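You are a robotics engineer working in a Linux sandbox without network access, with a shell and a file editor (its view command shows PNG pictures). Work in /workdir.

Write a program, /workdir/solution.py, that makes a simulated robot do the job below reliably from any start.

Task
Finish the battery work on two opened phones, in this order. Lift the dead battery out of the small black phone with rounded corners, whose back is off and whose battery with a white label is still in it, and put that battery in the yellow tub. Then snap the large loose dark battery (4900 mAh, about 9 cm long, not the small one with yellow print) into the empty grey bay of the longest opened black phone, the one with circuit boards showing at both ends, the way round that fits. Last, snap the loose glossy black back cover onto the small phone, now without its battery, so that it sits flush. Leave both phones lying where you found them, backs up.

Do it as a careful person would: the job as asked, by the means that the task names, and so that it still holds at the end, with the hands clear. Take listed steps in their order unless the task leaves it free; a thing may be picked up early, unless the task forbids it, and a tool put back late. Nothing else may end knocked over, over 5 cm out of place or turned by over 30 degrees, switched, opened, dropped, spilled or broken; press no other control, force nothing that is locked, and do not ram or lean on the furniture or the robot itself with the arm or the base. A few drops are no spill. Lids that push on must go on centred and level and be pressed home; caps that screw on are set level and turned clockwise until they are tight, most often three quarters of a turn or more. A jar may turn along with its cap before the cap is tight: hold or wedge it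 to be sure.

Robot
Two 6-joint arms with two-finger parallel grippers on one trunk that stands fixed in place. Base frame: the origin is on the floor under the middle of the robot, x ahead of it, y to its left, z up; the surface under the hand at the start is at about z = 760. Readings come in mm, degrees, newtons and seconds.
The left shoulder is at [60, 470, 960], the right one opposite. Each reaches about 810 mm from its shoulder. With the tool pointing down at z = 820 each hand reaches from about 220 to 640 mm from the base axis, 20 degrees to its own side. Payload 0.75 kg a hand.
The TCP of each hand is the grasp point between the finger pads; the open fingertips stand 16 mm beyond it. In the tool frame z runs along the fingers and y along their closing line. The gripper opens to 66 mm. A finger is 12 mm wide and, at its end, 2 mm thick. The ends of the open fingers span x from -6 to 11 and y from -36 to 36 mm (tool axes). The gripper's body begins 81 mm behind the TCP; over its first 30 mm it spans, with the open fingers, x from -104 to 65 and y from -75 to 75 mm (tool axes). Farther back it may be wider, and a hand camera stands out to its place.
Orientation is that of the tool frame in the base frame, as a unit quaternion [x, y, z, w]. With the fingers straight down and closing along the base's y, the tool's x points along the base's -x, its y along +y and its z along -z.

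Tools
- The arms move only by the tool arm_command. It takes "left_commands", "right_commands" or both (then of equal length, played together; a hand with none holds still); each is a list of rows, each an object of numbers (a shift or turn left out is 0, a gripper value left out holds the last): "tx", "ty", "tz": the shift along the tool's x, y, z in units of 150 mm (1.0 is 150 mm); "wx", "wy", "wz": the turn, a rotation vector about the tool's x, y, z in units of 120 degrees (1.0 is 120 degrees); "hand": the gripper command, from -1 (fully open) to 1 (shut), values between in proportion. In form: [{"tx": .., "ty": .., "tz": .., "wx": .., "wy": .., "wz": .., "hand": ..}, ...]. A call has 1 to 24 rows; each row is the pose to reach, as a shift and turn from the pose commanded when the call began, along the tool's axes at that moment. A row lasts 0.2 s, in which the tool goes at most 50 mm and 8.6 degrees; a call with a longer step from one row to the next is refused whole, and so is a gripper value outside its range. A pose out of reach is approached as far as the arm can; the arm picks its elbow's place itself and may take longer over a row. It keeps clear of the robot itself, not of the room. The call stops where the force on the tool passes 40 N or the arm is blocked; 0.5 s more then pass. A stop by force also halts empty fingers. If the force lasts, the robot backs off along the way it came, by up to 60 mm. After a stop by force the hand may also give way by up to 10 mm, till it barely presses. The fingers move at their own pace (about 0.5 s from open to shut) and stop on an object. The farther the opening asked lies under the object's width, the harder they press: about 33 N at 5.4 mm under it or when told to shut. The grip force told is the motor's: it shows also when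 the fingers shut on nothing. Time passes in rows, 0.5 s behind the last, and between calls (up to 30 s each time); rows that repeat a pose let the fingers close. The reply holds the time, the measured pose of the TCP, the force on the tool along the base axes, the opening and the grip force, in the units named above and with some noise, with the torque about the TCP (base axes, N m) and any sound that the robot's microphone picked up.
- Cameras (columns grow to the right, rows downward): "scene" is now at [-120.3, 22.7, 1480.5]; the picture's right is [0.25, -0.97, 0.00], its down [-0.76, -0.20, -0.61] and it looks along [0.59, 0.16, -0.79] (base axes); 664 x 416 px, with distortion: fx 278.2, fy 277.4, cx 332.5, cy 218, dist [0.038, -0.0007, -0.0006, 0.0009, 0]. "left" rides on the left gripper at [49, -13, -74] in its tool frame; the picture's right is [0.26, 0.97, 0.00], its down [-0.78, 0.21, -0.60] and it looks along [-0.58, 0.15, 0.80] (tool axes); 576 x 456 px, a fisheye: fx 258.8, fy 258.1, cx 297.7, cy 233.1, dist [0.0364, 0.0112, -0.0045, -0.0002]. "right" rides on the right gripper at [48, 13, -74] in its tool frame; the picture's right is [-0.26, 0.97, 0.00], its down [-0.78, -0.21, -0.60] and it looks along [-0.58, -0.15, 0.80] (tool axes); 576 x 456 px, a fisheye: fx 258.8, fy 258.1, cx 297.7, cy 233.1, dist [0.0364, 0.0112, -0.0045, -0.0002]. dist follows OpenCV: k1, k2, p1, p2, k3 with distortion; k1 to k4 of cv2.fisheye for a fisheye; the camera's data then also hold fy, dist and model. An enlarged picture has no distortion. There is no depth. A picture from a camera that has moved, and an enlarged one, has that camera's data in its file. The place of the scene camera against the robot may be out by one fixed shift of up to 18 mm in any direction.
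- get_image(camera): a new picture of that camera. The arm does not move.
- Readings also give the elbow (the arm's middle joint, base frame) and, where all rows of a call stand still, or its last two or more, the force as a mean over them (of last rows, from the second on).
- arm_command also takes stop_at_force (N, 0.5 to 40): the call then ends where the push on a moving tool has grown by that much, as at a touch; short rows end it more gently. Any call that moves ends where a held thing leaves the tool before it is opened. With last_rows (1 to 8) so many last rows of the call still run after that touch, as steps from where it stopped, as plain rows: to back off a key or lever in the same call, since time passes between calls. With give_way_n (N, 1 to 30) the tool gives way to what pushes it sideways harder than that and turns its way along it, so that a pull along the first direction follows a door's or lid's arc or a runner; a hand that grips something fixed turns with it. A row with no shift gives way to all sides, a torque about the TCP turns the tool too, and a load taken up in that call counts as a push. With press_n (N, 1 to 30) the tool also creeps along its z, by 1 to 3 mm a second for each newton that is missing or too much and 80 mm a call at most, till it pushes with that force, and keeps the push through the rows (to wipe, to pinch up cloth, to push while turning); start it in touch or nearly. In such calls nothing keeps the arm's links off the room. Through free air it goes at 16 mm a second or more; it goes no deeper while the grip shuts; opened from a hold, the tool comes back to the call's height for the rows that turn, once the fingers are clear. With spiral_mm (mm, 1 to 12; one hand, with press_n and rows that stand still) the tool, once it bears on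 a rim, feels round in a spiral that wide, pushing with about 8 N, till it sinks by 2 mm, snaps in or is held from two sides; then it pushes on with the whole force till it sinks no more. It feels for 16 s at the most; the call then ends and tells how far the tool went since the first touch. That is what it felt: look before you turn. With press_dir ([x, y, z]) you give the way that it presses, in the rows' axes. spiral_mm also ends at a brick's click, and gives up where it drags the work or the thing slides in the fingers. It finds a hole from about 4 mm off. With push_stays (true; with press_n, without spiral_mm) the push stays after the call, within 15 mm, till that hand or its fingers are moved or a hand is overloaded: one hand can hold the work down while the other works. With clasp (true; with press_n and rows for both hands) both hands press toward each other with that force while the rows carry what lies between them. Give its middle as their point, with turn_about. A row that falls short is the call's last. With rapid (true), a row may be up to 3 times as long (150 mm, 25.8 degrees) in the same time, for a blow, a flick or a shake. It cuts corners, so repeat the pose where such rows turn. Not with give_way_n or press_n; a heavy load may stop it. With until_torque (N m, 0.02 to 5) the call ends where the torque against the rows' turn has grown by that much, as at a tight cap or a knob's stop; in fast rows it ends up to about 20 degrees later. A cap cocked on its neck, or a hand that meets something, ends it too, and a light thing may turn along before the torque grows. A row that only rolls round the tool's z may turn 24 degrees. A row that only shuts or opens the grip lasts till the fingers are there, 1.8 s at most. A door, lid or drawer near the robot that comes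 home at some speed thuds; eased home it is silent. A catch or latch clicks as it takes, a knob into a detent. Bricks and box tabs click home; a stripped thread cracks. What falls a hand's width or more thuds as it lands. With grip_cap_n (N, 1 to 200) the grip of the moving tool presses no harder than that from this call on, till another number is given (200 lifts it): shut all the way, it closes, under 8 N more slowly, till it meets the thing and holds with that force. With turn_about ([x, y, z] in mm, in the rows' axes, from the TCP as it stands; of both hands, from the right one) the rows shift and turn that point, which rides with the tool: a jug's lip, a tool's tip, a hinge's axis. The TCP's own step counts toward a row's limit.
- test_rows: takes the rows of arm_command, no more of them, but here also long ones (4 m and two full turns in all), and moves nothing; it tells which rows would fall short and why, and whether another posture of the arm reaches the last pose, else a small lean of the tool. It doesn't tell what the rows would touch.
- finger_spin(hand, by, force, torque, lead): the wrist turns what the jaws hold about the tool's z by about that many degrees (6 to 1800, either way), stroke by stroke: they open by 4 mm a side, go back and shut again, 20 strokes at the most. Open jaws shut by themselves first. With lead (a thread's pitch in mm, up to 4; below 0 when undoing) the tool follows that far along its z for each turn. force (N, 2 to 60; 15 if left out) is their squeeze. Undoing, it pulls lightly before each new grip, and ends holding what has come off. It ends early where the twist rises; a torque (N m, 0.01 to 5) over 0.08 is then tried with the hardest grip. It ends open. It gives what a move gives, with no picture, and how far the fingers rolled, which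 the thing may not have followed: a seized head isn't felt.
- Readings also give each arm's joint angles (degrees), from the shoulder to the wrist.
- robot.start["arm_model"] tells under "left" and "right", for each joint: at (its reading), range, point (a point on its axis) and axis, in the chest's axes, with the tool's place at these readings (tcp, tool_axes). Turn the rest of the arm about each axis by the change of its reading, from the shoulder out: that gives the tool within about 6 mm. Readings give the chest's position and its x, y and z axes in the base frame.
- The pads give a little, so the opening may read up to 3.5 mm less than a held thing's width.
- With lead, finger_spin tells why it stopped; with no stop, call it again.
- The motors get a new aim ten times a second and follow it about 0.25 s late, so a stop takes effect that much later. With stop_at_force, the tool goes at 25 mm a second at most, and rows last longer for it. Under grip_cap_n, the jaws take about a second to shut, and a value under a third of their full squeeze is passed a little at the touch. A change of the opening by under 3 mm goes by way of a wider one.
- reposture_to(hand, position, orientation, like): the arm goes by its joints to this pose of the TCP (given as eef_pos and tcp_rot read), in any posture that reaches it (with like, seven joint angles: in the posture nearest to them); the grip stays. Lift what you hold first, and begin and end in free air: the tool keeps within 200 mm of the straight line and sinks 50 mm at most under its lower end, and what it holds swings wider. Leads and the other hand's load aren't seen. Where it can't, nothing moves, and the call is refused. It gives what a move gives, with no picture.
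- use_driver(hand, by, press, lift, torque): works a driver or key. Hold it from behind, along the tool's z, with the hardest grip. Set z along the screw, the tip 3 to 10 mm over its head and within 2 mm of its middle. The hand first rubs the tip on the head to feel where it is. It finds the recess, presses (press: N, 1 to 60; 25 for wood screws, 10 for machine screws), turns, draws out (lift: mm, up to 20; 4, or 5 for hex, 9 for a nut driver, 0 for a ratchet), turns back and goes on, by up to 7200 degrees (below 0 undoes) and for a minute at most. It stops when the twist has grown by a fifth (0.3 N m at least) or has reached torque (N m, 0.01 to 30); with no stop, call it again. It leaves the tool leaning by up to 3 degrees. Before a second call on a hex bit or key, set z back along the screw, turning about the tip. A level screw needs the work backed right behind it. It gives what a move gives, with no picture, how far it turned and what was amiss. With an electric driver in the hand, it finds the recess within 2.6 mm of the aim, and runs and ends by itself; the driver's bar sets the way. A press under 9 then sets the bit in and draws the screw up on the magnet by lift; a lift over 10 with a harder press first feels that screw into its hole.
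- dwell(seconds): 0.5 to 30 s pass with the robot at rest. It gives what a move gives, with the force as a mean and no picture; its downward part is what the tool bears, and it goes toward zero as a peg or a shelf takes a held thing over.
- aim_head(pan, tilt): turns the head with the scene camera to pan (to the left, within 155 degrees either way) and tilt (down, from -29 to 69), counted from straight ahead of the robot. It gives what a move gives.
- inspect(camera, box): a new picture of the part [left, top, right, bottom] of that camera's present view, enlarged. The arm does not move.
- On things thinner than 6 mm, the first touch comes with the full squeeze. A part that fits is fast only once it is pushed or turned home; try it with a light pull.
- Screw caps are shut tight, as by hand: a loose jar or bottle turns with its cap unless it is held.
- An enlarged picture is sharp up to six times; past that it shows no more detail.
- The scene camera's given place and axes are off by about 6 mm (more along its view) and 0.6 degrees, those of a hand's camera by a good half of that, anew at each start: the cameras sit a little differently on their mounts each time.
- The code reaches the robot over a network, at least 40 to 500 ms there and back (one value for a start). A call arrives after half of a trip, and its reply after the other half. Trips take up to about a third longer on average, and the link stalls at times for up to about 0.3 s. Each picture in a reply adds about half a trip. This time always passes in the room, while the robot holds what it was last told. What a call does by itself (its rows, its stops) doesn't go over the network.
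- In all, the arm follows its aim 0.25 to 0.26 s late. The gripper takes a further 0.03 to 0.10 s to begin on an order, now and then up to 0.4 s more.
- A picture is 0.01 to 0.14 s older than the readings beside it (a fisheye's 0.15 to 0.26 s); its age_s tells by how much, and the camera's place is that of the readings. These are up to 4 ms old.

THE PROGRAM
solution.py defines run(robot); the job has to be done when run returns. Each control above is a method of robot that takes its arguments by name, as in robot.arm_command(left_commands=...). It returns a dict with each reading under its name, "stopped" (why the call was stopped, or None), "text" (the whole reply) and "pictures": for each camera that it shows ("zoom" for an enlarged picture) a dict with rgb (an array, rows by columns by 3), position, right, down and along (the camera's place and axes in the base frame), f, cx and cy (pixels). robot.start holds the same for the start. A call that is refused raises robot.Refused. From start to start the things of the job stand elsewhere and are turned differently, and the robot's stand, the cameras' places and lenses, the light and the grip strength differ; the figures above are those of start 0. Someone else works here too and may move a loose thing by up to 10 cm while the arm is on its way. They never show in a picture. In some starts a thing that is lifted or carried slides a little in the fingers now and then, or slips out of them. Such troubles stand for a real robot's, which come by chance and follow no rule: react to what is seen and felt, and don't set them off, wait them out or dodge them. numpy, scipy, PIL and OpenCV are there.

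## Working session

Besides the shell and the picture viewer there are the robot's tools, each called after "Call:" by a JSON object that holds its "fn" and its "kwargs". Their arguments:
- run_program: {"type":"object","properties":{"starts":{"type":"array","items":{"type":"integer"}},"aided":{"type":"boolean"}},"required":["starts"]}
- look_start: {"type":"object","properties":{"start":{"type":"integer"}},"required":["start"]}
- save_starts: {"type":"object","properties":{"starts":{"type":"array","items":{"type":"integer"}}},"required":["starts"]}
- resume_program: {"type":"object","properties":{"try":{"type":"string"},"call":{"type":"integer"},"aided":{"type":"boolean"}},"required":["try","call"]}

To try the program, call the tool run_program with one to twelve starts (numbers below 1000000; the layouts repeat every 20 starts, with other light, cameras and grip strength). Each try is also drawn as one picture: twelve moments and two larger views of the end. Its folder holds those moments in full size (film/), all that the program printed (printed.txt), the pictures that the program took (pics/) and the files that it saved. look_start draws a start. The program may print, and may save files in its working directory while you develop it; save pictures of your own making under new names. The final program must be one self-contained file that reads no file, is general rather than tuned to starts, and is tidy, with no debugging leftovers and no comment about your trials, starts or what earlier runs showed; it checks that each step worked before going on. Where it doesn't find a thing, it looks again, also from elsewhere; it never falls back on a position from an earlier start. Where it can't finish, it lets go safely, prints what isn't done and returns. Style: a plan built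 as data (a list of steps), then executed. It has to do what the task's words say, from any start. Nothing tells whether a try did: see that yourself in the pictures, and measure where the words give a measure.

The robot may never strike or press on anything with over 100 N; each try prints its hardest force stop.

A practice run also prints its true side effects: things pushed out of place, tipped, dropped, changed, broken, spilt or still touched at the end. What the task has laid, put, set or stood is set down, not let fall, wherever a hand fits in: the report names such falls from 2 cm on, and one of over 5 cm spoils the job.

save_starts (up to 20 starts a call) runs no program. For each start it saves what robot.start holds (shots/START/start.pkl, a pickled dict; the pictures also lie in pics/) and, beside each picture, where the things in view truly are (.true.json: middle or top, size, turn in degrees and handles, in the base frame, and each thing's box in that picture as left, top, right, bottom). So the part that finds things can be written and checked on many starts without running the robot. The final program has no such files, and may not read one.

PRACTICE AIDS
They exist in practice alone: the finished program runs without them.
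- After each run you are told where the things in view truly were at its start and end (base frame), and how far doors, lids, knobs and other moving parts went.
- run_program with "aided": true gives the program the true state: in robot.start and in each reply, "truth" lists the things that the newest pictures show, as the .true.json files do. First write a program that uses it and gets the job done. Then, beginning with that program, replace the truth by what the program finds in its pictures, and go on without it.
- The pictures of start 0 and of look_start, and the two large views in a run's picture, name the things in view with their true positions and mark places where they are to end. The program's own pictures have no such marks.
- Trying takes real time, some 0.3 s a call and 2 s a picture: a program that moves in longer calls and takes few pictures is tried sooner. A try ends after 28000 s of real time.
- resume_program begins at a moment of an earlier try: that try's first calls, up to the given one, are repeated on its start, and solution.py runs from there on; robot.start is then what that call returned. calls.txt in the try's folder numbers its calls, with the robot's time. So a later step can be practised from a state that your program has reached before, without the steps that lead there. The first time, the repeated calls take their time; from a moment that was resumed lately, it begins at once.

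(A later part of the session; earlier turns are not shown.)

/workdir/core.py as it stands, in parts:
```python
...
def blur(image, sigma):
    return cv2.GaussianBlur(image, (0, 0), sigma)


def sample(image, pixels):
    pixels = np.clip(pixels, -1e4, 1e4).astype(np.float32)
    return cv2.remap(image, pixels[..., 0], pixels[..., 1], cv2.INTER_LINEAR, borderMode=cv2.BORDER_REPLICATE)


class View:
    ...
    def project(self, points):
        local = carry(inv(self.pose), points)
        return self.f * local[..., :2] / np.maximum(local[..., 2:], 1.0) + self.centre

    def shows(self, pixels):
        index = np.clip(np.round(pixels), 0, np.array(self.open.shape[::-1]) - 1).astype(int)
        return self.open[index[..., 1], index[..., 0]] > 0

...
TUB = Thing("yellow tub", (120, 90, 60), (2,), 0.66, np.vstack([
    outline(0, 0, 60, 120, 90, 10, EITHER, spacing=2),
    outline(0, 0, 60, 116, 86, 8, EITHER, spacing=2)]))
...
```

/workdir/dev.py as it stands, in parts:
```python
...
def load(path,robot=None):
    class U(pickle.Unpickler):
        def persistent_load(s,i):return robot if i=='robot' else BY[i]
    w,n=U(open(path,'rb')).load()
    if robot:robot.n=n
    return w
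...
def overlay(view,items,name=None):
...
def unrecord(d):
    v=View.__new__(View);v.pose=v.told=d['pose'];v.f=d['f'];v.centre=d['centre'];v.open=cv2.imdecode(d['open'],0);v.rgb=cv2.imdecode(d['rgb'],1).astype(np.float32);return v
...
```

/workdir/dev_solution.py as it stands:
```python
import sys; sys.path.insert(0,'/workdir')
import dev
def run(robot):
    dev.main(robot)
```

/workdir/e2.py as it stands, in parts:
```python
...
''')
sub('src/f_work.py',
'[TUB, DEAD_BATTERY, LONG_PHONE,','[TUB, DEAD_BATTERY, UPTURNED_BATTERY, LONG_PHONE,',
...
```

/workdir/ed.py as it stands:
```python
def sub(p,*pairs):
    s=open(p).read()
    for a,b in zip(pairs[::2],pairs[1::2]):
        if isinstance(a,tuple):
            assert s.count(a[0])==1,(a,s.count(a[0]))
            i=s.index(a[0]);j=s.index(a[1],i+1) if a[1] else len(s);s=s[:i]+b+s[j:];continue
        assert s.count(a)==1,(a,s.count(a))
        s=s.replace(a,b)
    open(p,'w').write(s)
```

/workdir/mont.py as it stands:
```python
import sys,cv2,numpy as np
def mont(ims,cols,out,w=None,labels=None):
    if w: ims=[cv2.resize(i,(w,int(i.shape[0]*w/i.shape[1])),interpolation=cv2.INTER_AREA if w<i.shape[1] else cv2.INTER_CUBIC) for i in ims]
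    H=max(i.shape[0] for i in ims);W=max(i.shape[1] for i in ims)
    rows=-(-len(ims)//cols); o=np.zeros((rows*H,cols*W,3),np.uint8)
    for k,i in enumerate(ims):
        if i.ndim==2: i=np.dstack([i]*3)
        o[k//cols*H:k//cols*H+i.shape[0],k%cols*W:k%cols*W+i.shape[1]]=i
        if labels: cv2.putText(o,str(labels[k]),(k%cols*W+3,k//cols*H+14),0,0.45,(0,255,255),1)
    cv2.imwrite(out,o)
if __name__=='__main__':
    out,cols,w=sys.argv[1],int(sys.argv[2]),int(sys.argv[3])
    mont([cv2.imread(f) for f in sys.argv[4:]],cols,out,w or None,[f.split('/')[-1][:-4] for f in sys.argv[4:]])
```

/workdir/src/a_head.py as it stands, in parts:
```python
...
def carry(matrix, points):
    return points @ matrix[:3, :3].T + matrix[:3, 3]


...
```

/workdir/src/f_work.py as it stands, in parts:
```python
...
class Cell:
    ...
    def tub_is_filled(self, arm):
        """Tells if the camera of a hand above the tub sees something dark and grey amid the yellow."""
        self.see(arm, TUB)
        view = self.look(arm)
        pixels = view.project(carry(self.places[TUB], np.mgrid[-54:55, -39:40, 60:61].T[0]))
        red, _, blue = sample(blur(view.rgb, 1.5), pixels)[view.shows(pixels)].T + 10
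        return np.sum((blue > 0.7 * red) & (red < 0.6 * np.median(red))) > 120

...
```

```bash
cd /workdir; cat runs/048_start103/out.txt | tr -s ' ' | grep -v ' look \|nudge\|locate S [lbsy]' | cut -c1-180 | head -70
```

```text
>> put_in_tub call 33
 locate S dead battery NOT FOUND [ 505. -452.8 760. 0. 0. -0.3] d scores [0.57, 0.57] seen 1.00 cpu 2.9
 locate S upturned battery ok [416.4 108.9 762. 5. -0. 117.1] d scores [0.85] seen 1.00 cpu 2.6
 head [ 0. 0. -13.13 -0.52 -0.45 0. ]
 41 grip left 66 66.0
 42 t86.7 move left [405.9 12. 860. -5.6 -4.2 0.2] miss [-21.9 -13.5 -6.9 0.6 0.8 0.5] F [-2.8, 4.1, -1.4] w 66.0 
 locate H yellow tub ok [406.1 11.9 760. 0. 0. 89.7] d [ 0.1 -0.2 -0. -0.1] scores [0.86] seen 0.77 cpu 0.1
 tub filled False
 45 t93.3 move left [ 330. 390. 1040. 0. -21. 0.] miss [-1.5 4.7 2. -1.9 0.2 0.2] F [-0.4, 0.7, 2.1] w 66.0 
>> pick call 45
 grasp left [ 6.3 -0. 1.67 0. 20. 180. ] (55, np.True_) cpu 0.3
 46 t98.1 move left [413.6 114.3 869.1 -12.9 -9. -63.7] miss [-15.2 -17.5 -5.6 -0.2 1.2 -0.1] F [5.2, -5.7, 0.8] w 66.0 
 locate H small phone ok [446.2 152.2 760. 0. 0. -90.7] d [ 0. -0. -0. 0.] scores [0.89] seen 1.00 cpu 0.1
 locate H upturned battery ok [416.3 108.5 761.8 5.9 -0.3 117.2] d [-0.1 -0.4 -0.2 0. ] scores [0.99] seen 1.00 cpu 0.1
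 grasp left [ 12.6 -0. 1.67 0. 20. 180. ] (55, np.True_) cpu 0.2
 48 t102.0 move left [410.5 119.5 790.5 -12. -9.3 -63.8] miss [-3.5 -2. 0.3 0. 0.4 -0.4] F [0.1, -0.7, -1.3] w 66.0 
 locate H small phone ok [446.1 152.2 760. 0. -0. -90.6] d [-0.1 0.1 0. 0.1] scores [0.81] seen 0.89 cpu 0.1
 locate H upturned battery ok [416. 108.5 762.4 5.3 -0.1 117.2] d [-0.3 -0. 0.6 -0. ] scores [0.97] seen 0.97 cpu 0.1
 50 t105.1 move left [410.2 119.5 774.3 -12.6 -9.1 -63.7] miss [-0.8 -1.8 1.1 -0.3 0.1 -0. ] F [6.9, -8.2, -0.2] w 66.0 
 52 t110.5 move left [410.2 119.5 763.6 -12.6 -9.1 -63.7] miss [-1.5 0.2 0.8 0. 0.2 -0.1] F [-3.9, 3.4, -0.6] w 66.0 {'free': False, 'pace': 1.2}
 locate H small phone ok [446.2 152.3 760. -0. 0. -90.5] d [ 0.1 0.1 -0. 0. ] scores [0.75, 0.86, 0.75] seen 0.57 cpu 0.8
 locate H upturned battery ok [416. 108.8 762.7 5. 0.2 116.8] d [ 0. 0.3 0.3 -0.4] scores [1.0] seen 0.88 cpu 0.1
 54 grip left 0 53.7
 STOP 55 stopped in row 8 (left hand): the held thing left the tool; the commanded pose is now the measured one {'left_contact_force': [0.5, -1.0, 0.5], 'left_gripper_width': 0.0, 
 TRUE upturned battery {'centre': [427.0, 108.0, 765.0], 'yaw': 118.0, 'tilt': 174, 'foot_top_z': [760.0, 770.0]}
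 TRUE yellow tub {'centre': [420.0, 10.0, 790.0], 'yaw': -90.0, 'tilt': 0, 'foot_top_z': [760.0, 820.0]}
 TRUE dead battery {'centre': [427.0, 108.0, 765.0], 'yaw': 118.0, 'tilt': 174, 'foot_top_z': [760.0, 770.0]}
 TRUE yellow tub {'centre': [420.0, 10.0, 790.0], 'yaw': -90.0, 'tilt': 0, 'foot_top_z': [760.0, 820.0]}
Trouble: stopped in row 8 (left hand): the held thing left the tool; the commanded pose is now the measured one
 56 grip left 0 0.0
 57 t120.5 move left [408.1 121.4 855. -12.2 -8.7 -63.5] miss [ -3.8 5.7 -17. 2. 1.4 0.4] F [-2.9, 2.7, -2.2] w 0.0 
 58 t125.0 move left [ 330. 390. 1040. 0. -21. 0.] miss [-2. 0.1 5. -0.9 -0.5 0.1] F [-5.9, 4.2, -4.8] w 0.0 
>> put_in_tub call 58
 locate S dead battery NOT FOUND [ 505. -452.8 760. 0. 0. -0.2] d scores [0.58, 0.58] seen 1.00 cpu 3.3
 locate S upturned battery ok [409.4 109.9 767.6 5.5 0.8 117.7] d scores [0.73, 0.96] seen 1.00 cpu 2.6
 head [ 0. 0. -13.13 -0.52 -0.45 0. ]
 66 grip left 66 66.0
 67 t142.3 move left [405.9 12. 860. -5.6 -4.2 0.2] miss [ -4.9 -1.1 -15.8 1.2 0.6 -0.1] F [12.3, -16.2, 1.3] w 66.0 
 locate H yellow tub ok [406. 11.8 760. -0. 0. 89.7] d [ 0.1 -0.2 -0. -0.1] scores [0.91] seen 0.78 cpu 0.1
 tub filled False
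 70 t149.0 move left [ 330. 390. 1040. 0. -21. 0.] miss [-2.1 0.4 6.5 -1.2 -0.9 0.2] F [-5.0, 1.3, -1.6] w 66.0 
>> pick call 70
 grasp left [ 6.3 -0. 1.67 0. 20. 180. ] (55, np.True_) cpu 0.3
 71 t153.7 move left [406.5 115.3 874.9 -12.2 -8.4 -62.9] miss [ -4.6 -2.6 -10.5 0.8 1. -0.1] F [-3.6, 4.3, -4.4] w 66.0 
 locate H small phone ok [443.3 150.7 760. 0. 0. -90.7] d [ 0. -0. -0. 0.] scores [0.99] seen 0.86 cpu 0.1
 locate H upturned battery ok [413.3 110.3 762.2 6.3 -0. 117.5] d [ 4. 0.4 -5.4 -0.3] scores [0.97] seen 1.00 cpu 0.1
 grasp left [ 6.3 -0. 1.67 0. 20. 180. ] (55, np.True_) cpu 0.2
 73 t157.6 move left [410.4 115.7 790.5 -11.6 -9.1 -63.6] miss [ 0.6 -1.1 -0.2 -0.1 0.2 0. ] F [-1.3, 0.7, -1.8] w 66.0 
 locate H small phone ok [443.3 150.8 760. 0. 0. -90.7] d [-0. 0.1 -0. 0. ] scores [0.81] seen 0.92 cpu 0.1
 locate H upturned battery ok [413.2 110.4 762.7 5.8 -0.2 117.6] d [-0.2 0.1 0.5 0.1] scores [0.97] seen 1.00 cpu 0.1
 75 t160.8 move left [410.3 115.8 774.1 -12. -9.3 -63.4] miss [ 0.1 -0.3 0.7 0.1 0.1 -0.1] F [4.0, -2.8, -1.6] w 66.0 
 76 t164.4 move left [410.3 115.8 763.4 -12. -9.3 -63.4] miss [ 0. 0.2 1.1 -0. -0.1 0. ] F [-9.5, 8.3, 0.0] w 66.0 {'free': False, 'pace': 1.2}
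 locate H small phone ok [443.3 150.8 760. 0. -0. -90.5] d [ 0. -0.1 0. 0.2] scores [0.9] seen 0.60 cpu 0.1
 locate H upturned battery ok [413.2 110.2 762.7 5.6 -0.2 117.6] d [ 0.1 -0.1 0.1 0. ] scores [0.98] seen 0.95 cpu 0.1
 78 grip left 0 53.9
 79 t169.7 move left [411.2 115.5 789.3 -12. -9.7 -63.1] miss [ 0.4 0.1 -3.2 0.1 0.1 0.3] F [1.5, 0.0, -1.5] w 53.9 
 TRUE upturned battery {'centre': [428.0, 108.0, 786.0], 'yaw': 118.0, 'tilt': 174, 'foot_top_z': [781.0, 792.0]}
 TRUE yellow tub {'centre': [420.0, 10.0, 790.0], 'yaw': -90.0, 'tilt': 0, 'foot_top_z': [760.0, 820.0]}
 80 t173.0 move left [411.6 115.6 853.3 -11.9 -9.7 -62.8] miss [-0.6 0.7 1.4 -0.2 -0.1 -0.4] F [9.0, -8.3, 0.7] w 53.9 
 82 t180.3 move left [396.8 -3.2 853.3 -15.3 8.2 176. ] miss [-0.6 0.3 -2.2 0.2 -0. 0.1] F [0.4, -0.6, -0.8] w 53.9 
 hold upturned battery [ 5.79 0.02 -4.23 0.05 19.43 179.97] score 0.92
 locate H yellow tub ok [406. 11.9 760. 0. -0. 89.8] d [-0. 0.1 0. 0.1] scores [0.93] seen 0.46 cpu 0.1
 85 t184.2 move left [406.9 -3.1 845.9 -15.3 7.6 176.3] miss [ 1.1 0.4 2.4 0.1 -0.1 -0.1] F [-11.1, 11.5, -2.8] w 53.9 
 86 t186.8 move left [406.9 -3.1 789.9 -13.7 8.7 176.5] miss [ 0.1 1. -0.3 -0. 0.1 0.4] F [-8.0, 9.7, -1.5] w 53.9 
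 87 t191.2 move left [406.9 -3.1 774.4 -13.7 8.7 176.5] miss [ 2.1 -3.1 0.6 -0.5 -0.3 0.3] F [19.6, -21.7, 2.6] w 53.9 {'free': False, 'pace': 1.2}
 release at [ 0. -0. 0. -0. -0. 0.]
 88 grip left 60.9 60.9
 89 t196.3 move left [407.9 -6.1 855. -16.7 7. 176.3] miss [ 0.5 0.9 -6.8 0.3 0.2 -0.1] F [17.5, -18.3, 0.3] w 60.9 
 locate H yellow tub ok [406.1 12. 760. -0. 0. 89.5] d [ 0.1 0.1 0. -0.3] scores [0.95] seen 0.68 cpu 0.1
 tub filled False
```

```bash
cd /workdir; tail -22 runs/048_start103/out.txt | tr -s ' ' | grep -v ' look \|nudge\|locate S [lbsy]' | cut -c1-150; python3 - <<'EOF'
from dev import *
from mont import mont
V=[v for v in pickle.load(open('runs/048_start103/views.pkl','rb')) if v['thing']=='yellow tub'][-2:]
ims=[]
for v in V:
    view=unrecord(v);pixels = view.project(carry(v['at'], np.mgrid[-54:55, -39:40, 60:61].T[0]))
    red, _, blue = sample(blur(view.rgb, 1.5), pixels)[view.shows(pixels)].T + 10
    print(np.median(red),(blue>.7*red).sum(),(blue>.8*red).sum(),np.sum((blue > 0.7 * red) & (red < 0.6 * np.median(red))),np.median(red[blue>.7*red]))
    ims.append(overlay(view,[(TUB.edges,v['at'])]))
mont(ims,2,'v/a.png',450)
EOF
```

```text
 TRUE yellow tub {'centre': [420.0, 10.0, 790.0], 'yaw': -90.0, 'tilt': 0, 'foot_top_z': [760.0, 820.0]}
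Trouble: the dead battery is not in the tub
 93 t207.9 move left [ 330. 390. 1040. 0. -21. 0.] miss [-2.6 0.4 7.5 -1.2 -1.1 0.2] F [-0.7, -0.7, 1.4] w 60.9 
>> put_in_tub call 93
 locate S dead battery NOT FOUND [ 505. -452.8 760. 0. -0. -0.2] d scores [0.57, 0.57] seen 1.00 cpu 2.0
 locate S upturned battery NOT FOUND [563.9 221. 760. -0. -0. 2.3] d scores [0.49, 0.49] seen 1.00 cpu 1.8
 head [ 0. 0. -13.13 -0.52 -0.45 0. ]
 101 grip left 66 66.0
 102 t222.6 move left [405.6 12. 860. -4.8 -3.6 0.2] miss [ -3.4 2. -15.1 1.9 0.5 -0.1] F [-9.3, 13.2, -3.4] w 66.0 
 locate H yellow tub ok [405.8 11.8 760. -0. 0. 89.6] d [ 0.2 -0.2 -0. -0.1] scores [0.9] seen 0.78 cpu 0.1
 tub filled True
 105 t229.2 move left [ 330. 390. 1040. 0. -21. 0.] miss [-3.9 2.4 5.7 -1.2 -0.8 -0.1] F [-3.7, 2.8, -2.1] w 66.0 
 TRUE dead battery {'centre': [417.0, -9.0, 764.0], 'yaw': 0.0, 'tilt': 180, 'foot_top_z': [762.0, 766.0]}
 TRUE yellow tub {'centre': [420.0, 10.0, 790.0], 'yaw': -90.0, 'tilt': 0, 'foot_top_z': [760.0, 820.0]}
END calls 105 cpu 25.651452554
90.56086 949 893 13 77.93587
123.39416 882 633 446 73.616745
```

View /workdir/v/a.png

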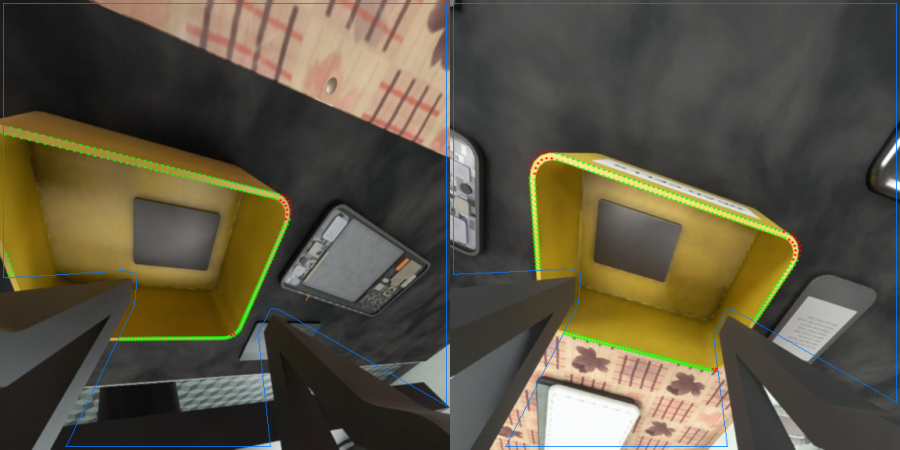

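```bash
cd /workdir; python3 - <<'EOF'
from ed import sub
sub('src/f_work.py','(red < 0.6 * np.median(red))) > 120','(red < np.percentile(red, 75))) > 200','something dark and grey amid','something grey amid')
from dev import *
import glob
R=[]
for f in sorted(glob.glob('runs/04*/views.pkl')):
  for v in pickle.load(open(f,'rb')):
    if v['thing']!='yellow tub':continue
    view=unrecord(v);pixels = view.project(carry(v['at'], np.mgrid[-54:55, -39:40, 60:61].T[0]))
    red, _, blue = sample(blur(view.rgb, 1.5), pixels)[view.shows(pixels)].T + 10
    R.append(int(np.sum((blue > 0.7 * red) & (red < np.percentile(red,75)))))
print(sorted(R))
EOF
sh build.sh; cp dev_solution.py solution.py
```

```text
[0, 0, 0, 0, 0, 0, 0, 0, 0, 0, 0, 0, 0, 0, 0, 0, 0, 0, 0, 0, 0, 0, 0, 0, 0, 0, 0, 0, 0, 0, 0, 0, 0, 0, 0, 0, 0, 0, 0, 0, 0, 0, 0, 0, 0, 0, 16, 732, 757, 760, 768, 779, 788, 798, 798, 801, 802, 803, 805, 810, 810, 822, 824, 826, 831, 834, 837, 837, 838, 842, 849, 850, 857, 882, 949, 1003]
```

Call:
{"fn": "run_program", "kwargs": {"starts": [105,113,115,116,117,118,119,120,122,124,125,129], "aided": true}}

```text
start 105: the program ran to its end; ended at 200 s after 127 calls; force stops 0; side effects: none; picture: runs/049_start105/film.png
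truly, at the start (base frame, mm): black smartphone middle [410.0, 50.0, 762.0], turned -90.0 degrees; old phone battery middle [398.0, 50.0, 766.0], turned -90.0 degrees; yellow dead cell tub middle [370.0, -90.0, 790.0], turned -90.0 degrees; opened smartphone middle [398.0, -337.0, 764.0], turned 95.0 degrees; black back cover middle [270.0, 70.0, 763.0], turned 0.0 degrees; steel screw tray middle [525.0, 120.0, 766.0], turned -86.0 degrees; large phone battery middle [260.0, -250.0, 762.0], turned 0.0 degrees; red socket switch middle [550.0, 303.0, 798.0], turned to -12.0 degrees (shut -12.0, open 12.0); white tablet middle [639.0, -125.0, 773.0], turned -95.0 degrees; white phone frame middle [577.0, -320.0, 764.0], turned -63.0 degrees; black tablet middle [652.0, -135.0, 764.0], turned -93.0 degrees
truly, at the end (base frame, mm): black smartphone middle [410.0, 52.0, 762.0], turned -92.0 degrees; old phone battery middle [370.0, -110.0, 764.0], turned -89.0 degrees; yellow dead cell tub middle [370.0, -90.0, 790.0], turned -90.0 degrees; opened smartphone middle [399.0, -337.0, 764.0], turned 95.0 degrees; large phone battery middle [410.0, -338.0, 765.0], turned 95.0 degrees; red socket switch middle [550.0, 303.0, 798.0], turned to -12.0 degrees (shut -12.0, open 12.0); white phone frame middle [577.0, -320.0, 764.0], turned -63.0 degrees; main circuit board middle [590.0, -469.0, 761.0], turned -91.0 degrees; toothbrush middle [630.0, -500.0, 768.0], turned 86.0 degrees
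truly, parts that move: red socket switch turns from -12 (shut) to 12 (open) degrees: -12 at the start, -12 to -12 on the way, -12 at the end; tweezer leg turns from 0 (shut) to 3 (open) degrees: -0 at the start, -0 to -0 on the way, -0 at the end

start 113: the program ran to its end; ended at 189 s after 121 calls; force stops 0; side effects: none; picture: runs/049_start113/film.png
truly, at the start (base frame, mm): black smartphone middle [410.0, 100.0, 762.0], turned -90.0 degrees; old phone battery middle [398.0, 100.0, 766.0], turned -90.0 degrees; yellow dead cell tub middle [370.0, -40.0, 790.0], turned -90.0 degrees; opened smartphone middle [380.0, -291.0, 764.0], turned -75.0 degrees; black back cover middle [270.0, 120.0, 763.0], turned 0.0 degrees; large phone battery middle [260.0, -200.0, 762.0], turned 0.0 degrees; steel screw tray middle [525.0, 170.0, 766.0], turned -86.0 degrees
truly, at the end (base frame, mm): black smartphone middle [412.0, 101.0, 762.0], turned -90.0 degrees; old phone battery middle [373.0, -50.0, 764.0], turned -90.0 degrees; yellow dead cell tub middle [370.0, -38.0, 790.0], turned -90.0 degrees; opened smartphone middle [380.0, -291.0, 764.0], turned -75.0 degrees; large phone battery middle [369.0, -292.0, 765.0], turned -75.0 degrees; red socket switch middle [550.0, 353.0, 798.0], turned to -12.0 degrees (shut -12.0, open 12.0); main circuit board middle [590.0, -419.0, 761.0], turned -91.0 degrees; white phone frame middle [577.0, -270.0, 764.0], turned -63.0 degrees; black back cover middle [412.0, 101.0, 767.0], turned -90.0 degrees; steel screw tray middle [525.0, 170.0, 766.0], turned -86.0 degrees; toothbrush middle [630.0, -450.0, 768.0], turned 86.0 degrees
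truly, parts that move: red socket switch turns from -12 (shut) to 12 (open) degrees: -12 at the start, -12 to -12 on the way, -12 at the end; tweezer leg turns from 0 (shut) to 3 (open) degrees: -0 at the start, -0 to -0 on the way, -0 at the end

start 115: the program ran to its end; ended at 257 s after 139 calls; force stops 0; side effects: none; picture: runs/049_start115/film.png
truly, at the start (base frame, mm): black smartphone middle [410.0, 100.0, 762.0], turned -90.0 degrees; old phone battery middle [398.0, 100.0, 766.0], turned -90.0 degrees; yellow dead cell tub middle [370.0, -40.0, 790.0], turned -90.0 degrees; opened smartphone middle [391.0, -267.0, 764.0], turned 66.0 degrees; black back cover middle [270.0, 120.0, 763.0], turned 0.0 degrees; large phone battery middle [260.0, -200.0, 762.0], turned 0.0 degrees; steel screw tray middle [525.0, 170.0, 766.0], turned -86.0 degrees; white phone frame middle [577.0, -270.0, 764.0], turned -63.0 degrees
truly, at the end (base frame, mm): black smartphone middle [408.0, 101.0, 762.0], turned -90.0 degrees; old phone battery middle [368.0, -52.0, 764.0], turned -89.0 degrees; yellow dead cell tub middle [370.0, -40.0, 790.0], turned -90.0 degrees; opened smartphone middle [391.0, -267.0, 764.0], turned 66.0 degrees; large phone battery middle [400.0, -273.0, 765.0], turned 66.0 degrees; red socket switch middle [550.0, 353.0, 798.0], turned to -12.0 degrees (shut -12.0, open 12.0); main circuit board middle [590.0, -419.0, 761.0], turned -91.0 degrees; black back cover middle [408.0, 101.0, 767.0], turned -91.0 degrees; white phone frame middle [577.0, -270.0, 764.0], turned -63.0 degrees; steel screw tray middle [525.0, 170.0, 766.0], turned -86.0 degrees; toothbrush middle [630.0, -450.0, 768.0], turned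 86.0 degrees
truly, parts that move: red socket switch turns from -12 (shut) to 12 (open) degrees: -12 at the start, -12 to -12 on the way, -12 at the end; side power key slides from 0 (shut) to 0 (open) mm: -0 at the start, -0 to -0 on the way, -0 at the end; silver screwdriver swivel cap turns from 0 (shut) to 360 (open) degrees: -0 at the start, -0 to -0 on the way, -0 at the end; tweezer leg turns from 0 (shut) to 3 (open) degrees: -0 at the start, -0 to -0 on the way, -0 at the end

start 116: the program ran to its end; ended at 756 s after 355 calls; force stops 0; side effects: black phone tipped; black phone was pushed out of place; picture: runs/049_start116/film.png
truly, at the start (base frame, mm): black smartphone middle [410.0, 100.0, 762.0], turned -90.0 degrees; old phone battery middle [398.0, 100.0, 766.0], turned -90.0 degrees; yellow dead cell tub middle [370.0, -40.0, 790.0], turned -90.0 degrees; opened smartphone middle [412.0, -230.0, 764.0], turned 155.0 degrees; black back cover middle [270.0, 120.0, 763.0], turned 0.0 degrees; large phone battery middle [260.0, -200.0, 762.0], turned 0.0 degrees; steel screw tray middle [525.0, 170.0, 766.0], turned -86.0 degrees; white phone frame middle [577.0, -269.0, 764.0], turned -63.0 degrees; white tablet middle [639.0, -74.0, 773.0], turned -95.0 degrees; red socket switch middle [550.0, 353.0, 798.0], turned to -12.0 degrees (shut -12.0, open 12.0); black tablet middle [652.0, -84.0, 764.0], turned -93.0 degrees
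truly, at the end (base frame, mm): black smartphone middle [375.0, 80.0, 762.0], turned 98.0 degrees; old phone battery middle [378.0, -40.0, 764.0], turned -53.0 degrees; yellow dead cell tub middle [370.0, -40.0, 790.0], turned -90.0 degrees; opened smartphone middle [410.0, -229.0, 764.0], turned 155.0 degrees; red socket switch middle [550.0, 353.0, 798.0], turned to -12.0 degrees (shut -12.0, open 12.0); large phone battery middle [417.0, -220.0, 765.0], turned 155.0 degrees; black back cover middle [313.0, 121.0, 766.0], turned -94.0 degrees; main circuit board middle [591.0, -418.0, 761.0], turned -91.0 degrees; white phone frame middle [577.0, -269.0, 764.0], turned -63.0 degrees; steel screw tray middle [525.0, 170.0, 766.0], turned -86.0 degrees; toothbrush middle [630.0, -450.0, 768.0], turned 86.0 degrees
truly, parts that move: red socket switch turns from -12 (shut) to 12 (open) degrees: -12 at the start, -12 to -12 on the way, -12 at the end; tweezer leg turns from 0 (shut) to 3 (open) degrees: -0 at the start, -0 to -0 on the way, -0 at the end; silver screwdriver swivel cap turns from 0 (shut) to 360 (open) degrees: -0 at the start, -0 to -0 on the way, -0 at the end

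start 117: the program ran to its end; ended at 230 s after 149 calls; force stops 0; side effects: none; picture: runs/049_start117/film.png
truly, at the start (base frame, mm): black smartphone middle [410.0, 100.0, 762.0], turned -90.0 degrees; old phone battery middle [398.0, 100.0, 766.0], turned -90.0 degrees; yellow dead cell tub middle [370.0, -40.0, 790.0], turned -90.0 degrees; opened smartphone middle [374.0, -206.0, 764.0], turned 9.0 degrees; black back cover middle [270.0, 120.0, 763.0], turned 0.0 degrees; large phone battery middle [260.0, -200.0, 762.0], turned 0.0 degrees; steel screw tray middle [525.0, 170.0, 766.0], turned -86.0 degrees; red socket switch middle [550.0, 353.0, 798.0], turned to -12.0 degrees (shut -12.0, open 12.0); white phone frame middle [577.0, -270.0, 764.0], turned -63.0 degrees
truly, at the end (base frame, mm): black smartphone middle [409.0, 100.0, 762.0], turned -91.0 degrees; old phone battery middle [368.0, -53.0, 764.0], turned -89.0 degrees; yellow dead cell tub middle [369.0, -40.0, 790.0], turned -90.0 degrees; opened smartphone middle [374.0, -206.0, 764.0], turned 9.0 degrees; red socket switch middle [550.0, 353.0, 798.0], turned to -12.0 degrees (shut -12.0, open 12.0); large phone battery middle [373.0, -217.0, 765.0], turned 9.0 degrees; main circuit board middle [590.0, -419.0, 761.0], turned -91.0 degrees; white phone frame middle [577.0, -270.0, 764.0], turned -63.0 degrees; steel screw tray middle [525.0, 170.0, 766.0], turned -86.0 degrees; black back cover middle [409.0, 100.0, 767.0], turned -91.0 degrees; toothbrush middle [630.0, -450.0, 768.0], turned 86.0 degrees; charging port board middle [659.0, -467.0, 761.0], turned -112.0 degrees; repaired blue phone middle [665.0, 480.0, 764.0], turned -12.0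 degrees
truly, parts that move: red socket switch turns from -12 (shut) to 12 (open) degrees: -12 at the start, -12 to -12 on the way, -12 at the end

start 118: the program ran to its end; ended at 252 s after 142 calls; force stops 0; side effects: none; picture: runs/049_start118/film.png
truly, at the start (base frame, mm): black smartphone middle [410.0, 150.0, 762.0], turned -90.0 degrees; old phone battery middle [398.0, 150.0, 766.0], turned -90.0 degrees; yellow dead cell tub middle [370.0, 10.0, 790.0], turned -90.0 degrees; opened smartphone middle [406.0, -186.0, 764.0], turned -155.0 degrees; black back cover middle [270.0, 170.0, 763.0], turned 0.0 degrees; large phone battery middle [260.0, -150.0, 762.0], turned 0.0 degrees; steel screw tray middle [525.0, 220.0, 766.0], turned -86.0 degrees; red socket switch middle [550.0, 403.0, 798.0], turned to -12.0 degrees (shut -12.0, open 12.0)
truly, at the end (base frame, mm): black smartphone middle [409.0, 153.0, 762.0], turned -90.0 degrees; old phone battery middle [369.0, 5.0, 764.0], turned -90.0 degrees; yellow dead cell tub middle [372.0, 7.0, 790.0], turned -90.0 degrees; opened smartphone middle [406.0, -186.0, 764.0], turned -155.0 degrees; red socket switch middle [550.0, 403.0, 798.0], turned to -12.0 degrees (shut -12.0, open 12.0); large phone battery middle [403.0, -176.0, 765.0], turned -155.0 degrees; black back cover middle [409.0, 153.0, 767.0], turned -91.0 degrees; steel screw tray middle [525.0, 220.0, 766.0], turned -86.0 degrees; main circuit board middle [590.0, -369.0, 761.0], turned -91.0 degrees; toothbrush middle [630.0, -400.0, 768.0], turned 86.0 degrees; white phone frame middle [577.0, -220.0, 764.0], turned -63.0 degrees
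truly, parts that move: red socket switch turns from -12 (shut) to 12 (open) degrees: -12 at the start, -12 to -12 on the way, -12 at the end; side power key slides from 0 (shut) to 0 (open) mm: -0 at the start, -0 to -0 on the way, -0 at the end; tweezer leg turns from 0 (shut) to 3 (open) degrees: -0 at the start, -0 to -0 on the way, -0 at the end

start 119: the program ran to its end; ended at 348 s after 211 calls; force stops 0; side effects: none; picture: runs/049_start119/film.png
truly, at the start (base frame, mm): black smartphone middle [460.0, 100.0, 762.0], turned -90.0 degrees; old phone battery middle [448.0, 100.0, 766.0], turned -90.0 degrees; yellow dead cell tub middle [420.0, -40.0, 790.0], turned -90.0 degrees; opened smartphone middle [463.0, -265.0, 764.0], turned -176.0 degrees; black back cover middle [320.0, 120.0, 763.0], turned 0.0 degrees; large phone battery middle [310.0, -200.0, 762.0], turned 0.0 degrees; steel screw tray middle [575.0, 170.0, 766.0], turned -86.0 degrees; red socket switch middle [600.0, 353.0, 798.0], turned to -12.0 degrees (shut -12.0, open 12.0); white tablet middle [689.0, -75.0, 773.0], turned -95.0 degrees
truly, at the end (base frame, mm): black smartphone middle [461.0, 99.0, 762.0], turned -90.0 degrees; old phone battery middle [422.0, -69.0, 764.0], turned -93.0 degrees; yellow dead cell tub middle [420.0, -40.0, 790.0], turned -90.0 degrees; opened smartphone middle [453.0, -267.0, 764.0], turned -174.0 degrees; large phone battery middle [454.0, -256.0, 765.0], turned -174.0 degrees; red socket switch middle [600.0, 353.0, 798.0], turned to -12.0 degrees (shut -12.0, open 12.0); main circuit board middle [640.0, -419.0, 761.0], turned -91.0 degrees; white phone frame middle [627.0, -270.0, 764.0], turned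 -63.0 degrees; black back cover middle [461.0, 99.0, 767.0], turned -90.0 degrees
truly, parts that move: red socket switch turns from -12 (shut) to 12 (open) degrees: -12 at the start, -12 to -12 on the way, -12 at the end

start 120: the program ran to its end; ended at 427 s after 213 calls; force stops 0; side effects: none; picture: runs/049_start120/film.png
truly, at the start (base frame, mm): black smartphone middle [460.0, 150.0, 762.0], turned -90.0 degrees; old phone battery middle [448.0, 150.0, 766.0], turned -90.0 degrees; yellow dead cell tub middle [420.0, 10.0, 790.0], turned -90.0 degrees; opened smartphone middle [461.0, -190.0, 764.0], turned -157.0 degrees; black back cover middle [320.0, 170.0, 763.0], turned 0.0 degrees; large phone battery middle [310.0, -150.0, 762.0], turned 0.0 degrees; steel screw tray middle [575.0, 220.0, 766.0], turned -86.0 degrees
truly, at the end (base frame, mm): black smartphone middle [459.0, 152.0, 762.0], turned -90.0 degrees; old phone battery middle [414.0, 4.0, 764.0], turned -91.0 degrees; yellow dead cell tub middle [420.0, 6.0, 790.0], turned -90.0 degrees; opened smartphone middle [460.0, -189.0, 764.0], turned -156.0 degrees; red socket switch middle [600.0, 403.0, 798.0], turned to -12.0 degrees (shut -12.0, open 12.0); large phone battery middle [458.0, -179.0, 765.0], turned -157.0 degrees; black back cover middle [459.0, 152.0, 767.0], turned -90.0 degrees; steel screw tray middle [575.0, 220.0, 766.0], turned -86.0 degrees; main circuit board middle [640.0, -369.0, 761.0], turned -91.0 degrees
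truly, parts that move: red socket switch turns from -12 (shut) to 12 (open) degrees: -12 at the start, -12 to -12 on the way, -12 at the end; silver screwdriver swivel cap turns from 0 (shut) to 360 (open) degrees: -0 at the start, -0 to -0 on the way, -0 at the end; tweezer leg turns from 0 (shut) to 3 (open) degrees: -0 at the start, -0 to -0 on the way, -0 at the end

start 122: the program ran to its end; ended at 210 s after 123 calls; force stops 0; side effects: none; picture: runs/049_start122/film.png
truly, at the start (base frame, mm): black smartphone middle [410.0, 150.0, 762.0], turned -90.0 degrees; old phone battery middle [398.0, 150.0, 766.0], turned -90.0 degrees; yellow dead cell tub middle [370.0, 10.0, 790.0], turned -90.0 degrees; opened smartphone middle [378.0, -164.0, 764.0], turned 36.0 degrees; large phone battery middle [260.0, -150.0, 762.0], turned 0.0 degrees; black back cover middle [270.0, 170.0, 763.0], turned 0.0 degrees; steel screw tray middle [525.0, 220.0, 766.0], turned -86.0 degrees; white phone frame middle [577.0, -220.0, 764.0], turned -63.0 degrees
truly, at the end (base frame, mm): black smartphone middle [412.0, 144.0, 762.0], turned -89.0 degrees; old phone battery middle [373.0, 11.0, 764.0], turned -91.0 degrees; yellow dead cell tub middle [370.0, 10.0, 790.0], turned -90.0 degrees; opened smartphone middle [376.0, -165.0, 764.0], turned 35.0 degrees; red socket switch middle [550.0, 403.0, 798.0], turned to -12.0 degrees (shut -12.0, open 12.0); large phone battery middle [381.0, -176.0, 765.0], turned 35.0 degrees; black back cover middle [412.0, 144.0, 767.0], turned -89.0 degrees; steel screw tray middle [525.0, 220.0, 766.0], turned -86.0 degrees; main circuit board middle [590.0, -369.0, 761.0], turned -91.0 degrees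; toothbrush middle [630.0, -400.0, 768.0], turned 86.0 degrees; white phone frame middle [577.0, -220.0, 764.0], turned -63.0 degrees; small charging plug middle [627.0, -534.0, 763.0], turned 123.0 degrees; charging port board middle [659.0, -417.0, 761.0], turned -112.0 degrees; silver screwdriver middle [646.0, -494.0, 765.0], turned -63.0 degrees
truly, parts that move: red socket switch turns from -12 (shut) to 12 (open) degrees: -12 at the start, -12 to -12 on the way, -12 at the end; side power key slides from 0 (shut) to 0 (open) mm: -0 at the start, -0 to -0 on the way, -0 at the end

start 124: the program ran to its end; ended at 187 s after 123 calls; force stops 0; side effects: none; picture: runs/049_start124/film.png
truly, at the start (base frame, mm): black smartphone middle [410.0, 150.0, 762.0], turned -90.0 degrees; old phone battery middle [398.0, 150.0, 766.0], turned -90.0 degrees; yellow dead cell tub middle [370.0, 10.0, 790.0], turned -90.0 degrees; opened smartphone middle [392.0, -221.0, 764.0], turned -51.0 degrees; black back cover middle [270.0, 170.0, 763.0], turned 0.0 degrees; large phone battery middle [260.0, -150.0, 762.0], turned 0.0 degrees; steel screw tray middle [525.0, 220.0, 766.0], turned -86.0 degrees; red socket switch middle [550.0, 403.0, 798.0], turned to -12.0 degrees (shut -12.0, open 12.0)
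truly, at the end (base frame, mm): black smartphone middle [410.0, 151.0, 762.0], turned -91.0 degrees; old phone battery middle [367.0, 12.0, 764.0], turned -90.0 degrees; yellow dead cell tub middle [370.0, 13.0, 790.0], turned -90.0 degrees; opened smartphone middle [392.0, -222.0, 764.0], turned -50.0 degrees; large phone battery middle [383.0, -228.0, 765.0], turned -50.0 degrees; red socket switch middle [550.0, 403.0, 798.0], turned to -12.0 degrees (shut -12.0, open 12.0); black back cover middle [410.0, 151.0, 767.0], turned -91.0 degrees; steel screw tray middle [525.0, 220.0, 766.0], turned -86.0 degrees; main circuit board middle [590.0, -369.0, 761.0], turned -91.0 degrees; toothbrush middle [630.0, -400.0, 768.0], turned 86.0 degrees; white phone frame middle [577.0, -220.0, 764.0], turned -63.0 degrees
truly, parts that move: red socket switch turns from -12 (shut) to 12 (open) degrees: -12 at the start, -12 to -12 on the way, -12 at the end; side power key slides from 0 (shut) to 0 (open) mm: -0 at the start, -0 to -0 on the way, -0 at the end; silver screwdriver swivel cap turns from 0 (shut) to 360 (open) degrees: -0 at the start, -0 to -0 on the way, -0 at the end; tweezer leg turns from 0 (shut) to 3 (open) degrees: -0 at the start, -0 to -0 on the way, -0 at the end

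start 125: the program ran to its end; ended at 235 s after 126 calls; force stops 0; side effects: none; picture: runs/049_start125/film.png
truly, at the start (base frame, mm): black smartphone middle [410.0, 50.0, 762.0], turned -90.0 degrees; old phone battery middle [398.0, 50.0, 766.0], turned -90.0 degrees; yellow dead cell tub middle [370.0, -90.0, 790.0], turned -90.0 degrees; opened smartphone middle [398.0, -337.0, 764.0], turned 95.0 degrees; black back cover middle [270.0, 70.0, 763.0], turned 0.0 degrees; white phone frame middle [577.0, -320.0, 764.0], turned -63.0 degrees; large phone battery middle [260.0, -250.0, 762.0], turned 0.0 degrees; main circuit board middle [590.0, -469.0, 761.0], turned -91.0 degrees; steel screw tray middle [525.0, 120.0, 766.0], turned -86.0 degrees; toothbrush middle [630.0, -500.0, 768.0], turned 86.0 degrees; charging port board middle [659.0, -517.0, 761.0], turned -112.0 degrees; phone chassis middle [712.0, -440.0, 763.0], turned -91.0 degrees; silver screwdriver middle [646.0, -594.0, 765.0], turned -63.0 degrees; red socket switch middle [550.0, 303.0, 798.0], turned to -12.0 degrees (shut -12.0, open 12.0)
truly, at the end (base frame, mm): black smartphone middle [410.0, 52.0, 762.0], turned -91.0 degrees; old phone battery middle [364.0, -108.0, 764.0], turned -90.0 degrees; yellow dead cell tub middle [370.0, -90.0, 790.0], turned -90.0 degrees; opened smartphone middle [398.0, -337.0, 764.0], turned 95.0 degrees; large phone battery middle [409.0, -338.0, 765.0], turned 95.0 degrees; red socket switch middle [550.0, 303.0, 798.0], turned to -12.0 degrees (shut -12.0, open 12.0); white phone frame middle [577.0, -320.0, 764.0], turned -63.0 degrees; main circuit board middle [590.0, -469.0, 761.0], turned -91.0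 degrees; toothbrush middle [630.0, -500.0, 768.0], turned 86.0 degrees
truly, parts that move: red socket switch turns from -12 (shut) to 12 (open) degrees: -12 at the start, -12 to -12 on the way, -12 at the end; tweezer leg turns from 0 (shut) to 3 (open) degrees: -0 at the start, -0 to -0 on the way, -0 at the end

start 129: the program ran to its end; ended at 256 s after 144 calls; force stops 0; side effects: none; picture: runs/049_start129/film.png
truly, at the start (base frame, mm): black smartphone middle [460.0, 100.0, 762.0], turned -90.0 degrees; old phone battery middle [448.0, 100.0, 766.0], turned -90.0 degrees; yellow dead cell tub middle [420.0, -40.0, 790.0], turned -90.0 degrees; opened smartphone middle [430.0, -311.0, 764.0], turned -163.0 degrees; large phone battery middle [310.0, -200.0, 762.0], turned 0.0 degrees; black back cover middle [320.0, 120.0, 763.0], turned 0.0 degrees; steel screw tray middle [575.0, 170.0, 766.0], turned -86.0 degrees; white phone frame middle [627.0, -270.0, 764.0], turned -63.0 degrees; red socket switch middle [600.0, 353.0, 798.0], turned to -12.0 degrees (shut -12.0, open 12.0); main circuit board middle [640.0, -419.0, 761.0], turned -91.0 degrees
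truly, at the end (base frame, mm): black smartphone middle [458.0, 102.0, 762.0], turned -90.0 degrees; old phone battery middle [419.0, -53.0, 764.0], turned -88.0 degrees; yellow dead cell tub middle [420.0, -40.0, 790.0], turned -90.0 degrees; opened smartphone middle [431.0, -311.0, 764.0], turned -163.0 degrees; large phone battery middle [429.0, -300.0, 765.0], turned -163.0 degrees; red socket switch middle [600.0, 353.0, 798.0], turned to -12.0 degrees (shut -12.0, open 12.0); black back cover middle [458.0, 102.0, 767.0], turned -90.0 degrees; main circuit board middle [640.0, -419.0, 761.0], turned -91.0 degrees; steel screw tray middle [575.0, 170.0, 766.0], turned -86.0 degrees; white phone frame middle [627.0, -270.0, 764.0], turned -63.0 degrees
truly, parts that move: red socket switch turns from -12 (shut) to 12 (open) degrees: -12 at the start, -12 to -12 on the way, -12 at the end; tweezer leg turns from 0 (shut) to 3 (open) degrees: -0 at the start, -0 to -0 on the way, -0 at the end
```

```bash
cd /workdir; python3 rep.py 049
```

```text
049_start105 DONE | NF S upturned 0.5/1.0 | 27'pop' | DONE | 80'snap' | DONE | 118'snap' | DONE | END calls 127 cpu 30.498493753
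049_start113 DONE | NF S upturned 0.5/1.0 | 24'pop' | low H yellow 0.67 | DONE | 76'snap' | DONE | 115'snap' | DONE | END calls 121 cpu 27.696329338
049_start115 DONE | NF S upturned 0.49/1.0 | 28'pop' | DONE | 82'snap' | DONE | 133'snap' | DONE | END calls 139 cpu 25.837160984
049_start116 DONE | 25'pop' | 26'snap' | STOP28 | 28'pop' | Trouble: stopped in row 8 (left hand): the held thing left the tool; the commanded pose is now the measured on | NF S dead 0.64/1.0 | NF S small 0.45/1.0 | DONE | NF S small 0.47/1.0 | 84'snap' | DONE | NF S small 0.46/1.0 | NF H small 0.53/0.32 | Trouble: the small phone does not show where it was | set_down | SLIP114 | NF S small 0.46/1.0 | NF S back 0.68/1.0 | NF... | Trouble: the small phone is not to be seen | NF S small 0.48/1.0 | NF S back 0.62/1.0 | NF... | Trouble: the small phone is not to be seen | NF S small 0.46/1.0 | NF S back 0.68/1.0 | NF... | Trouble: the small phone is not to be seen | NF S small 0.49/1.0 | NF S back 0.69/0.85 | NF... | Trouble: the small phone is not to be seen | NF S small 0.49/1.0 | NF S back 0.68/1.0 | NF... | Trouble: the small phone is not to be seen | NF S small 0.5/1.0 | NF S back 0.62/1.0 | NF... |
049_start117 DONE | NF S upturned 0.49/1.0 | 27'pop' | DONE | 80'snap' | DONE | SLIP106 | MOVED S back [-13.9, -2.8, -0.0, 6.4] 0.83 | grasp left [ -0. -18.3 0. 0. 0. 90. ] | low H back 0.63 | grasp left [ -0. -18.3 0. 0. 0. 90. ] | 143'snap' | DONE | END calls 149 cpu 33.773183279
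049_start118 DONE | NF S upturned 0.5/1.0 | 28'pop' | DONE | 89'snap' | DONE | 136'snap' | DONE | END calls 142 cpu 24.138805595
049_start119 DONE | NF S upturned 0.44/1.0 | 25'pop' | SLIP33 | NF S dead 0.59/1.0 | NF S upturned 0.51/1.0 | DONE | SLIP68 | MOVED S large [-16.1, 11.2, -0.0, -22.0] 1.0 | SLIP96 | MOVED S large [0.1, -11.4, 4.0, -0.5] 0.96 | 166'snap' | DONE | 205'snap' | DONE | END calls 211 cpu 43.188005453
049_start120 DONE | 24'pop' | DONE | SLIP55 | SLIP78 | MOVED S large [-20.1, 14.1, -0.0, -34.2] 1.0 | SLIP102 | grasp right [ -0. 13.2 0. 0. 0. -90. ] | SLIP129 | MOVED S large [1.1, -9.4, 3.0, -0.8] 0.99 | 170'snap' | DONE | 207'snap' | DONE | END calls 213 cpu 38.483908392
049_start122 DONE | 23'pop' | DONE | 77'snap' | DONE | 117'snap' | DONE | END calls 123 cpu 26.901261169
049_start124 DONE | NF S upturned 0.5/1.0 | 25'pop' | DONE | 78'snap' | DONE | 117'snap' | DONE | END calls 123 cpu 25.3640567
049_start125 DONE | 25'pop' | DONE | 81'snap' | DONE | 118'snap' | DONE | END calls 126 cpu 26.542377068
049_start129 DONE | NF S upturned 0.49/1.0 | 29'pop' | MOVED H yellow [0.0, 11.8, 0.0, -0.0] 0.71 | DONE | 86'snap' | DONE | 138'snap' | DONE | END calls 144 cpu 25.779566285
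```

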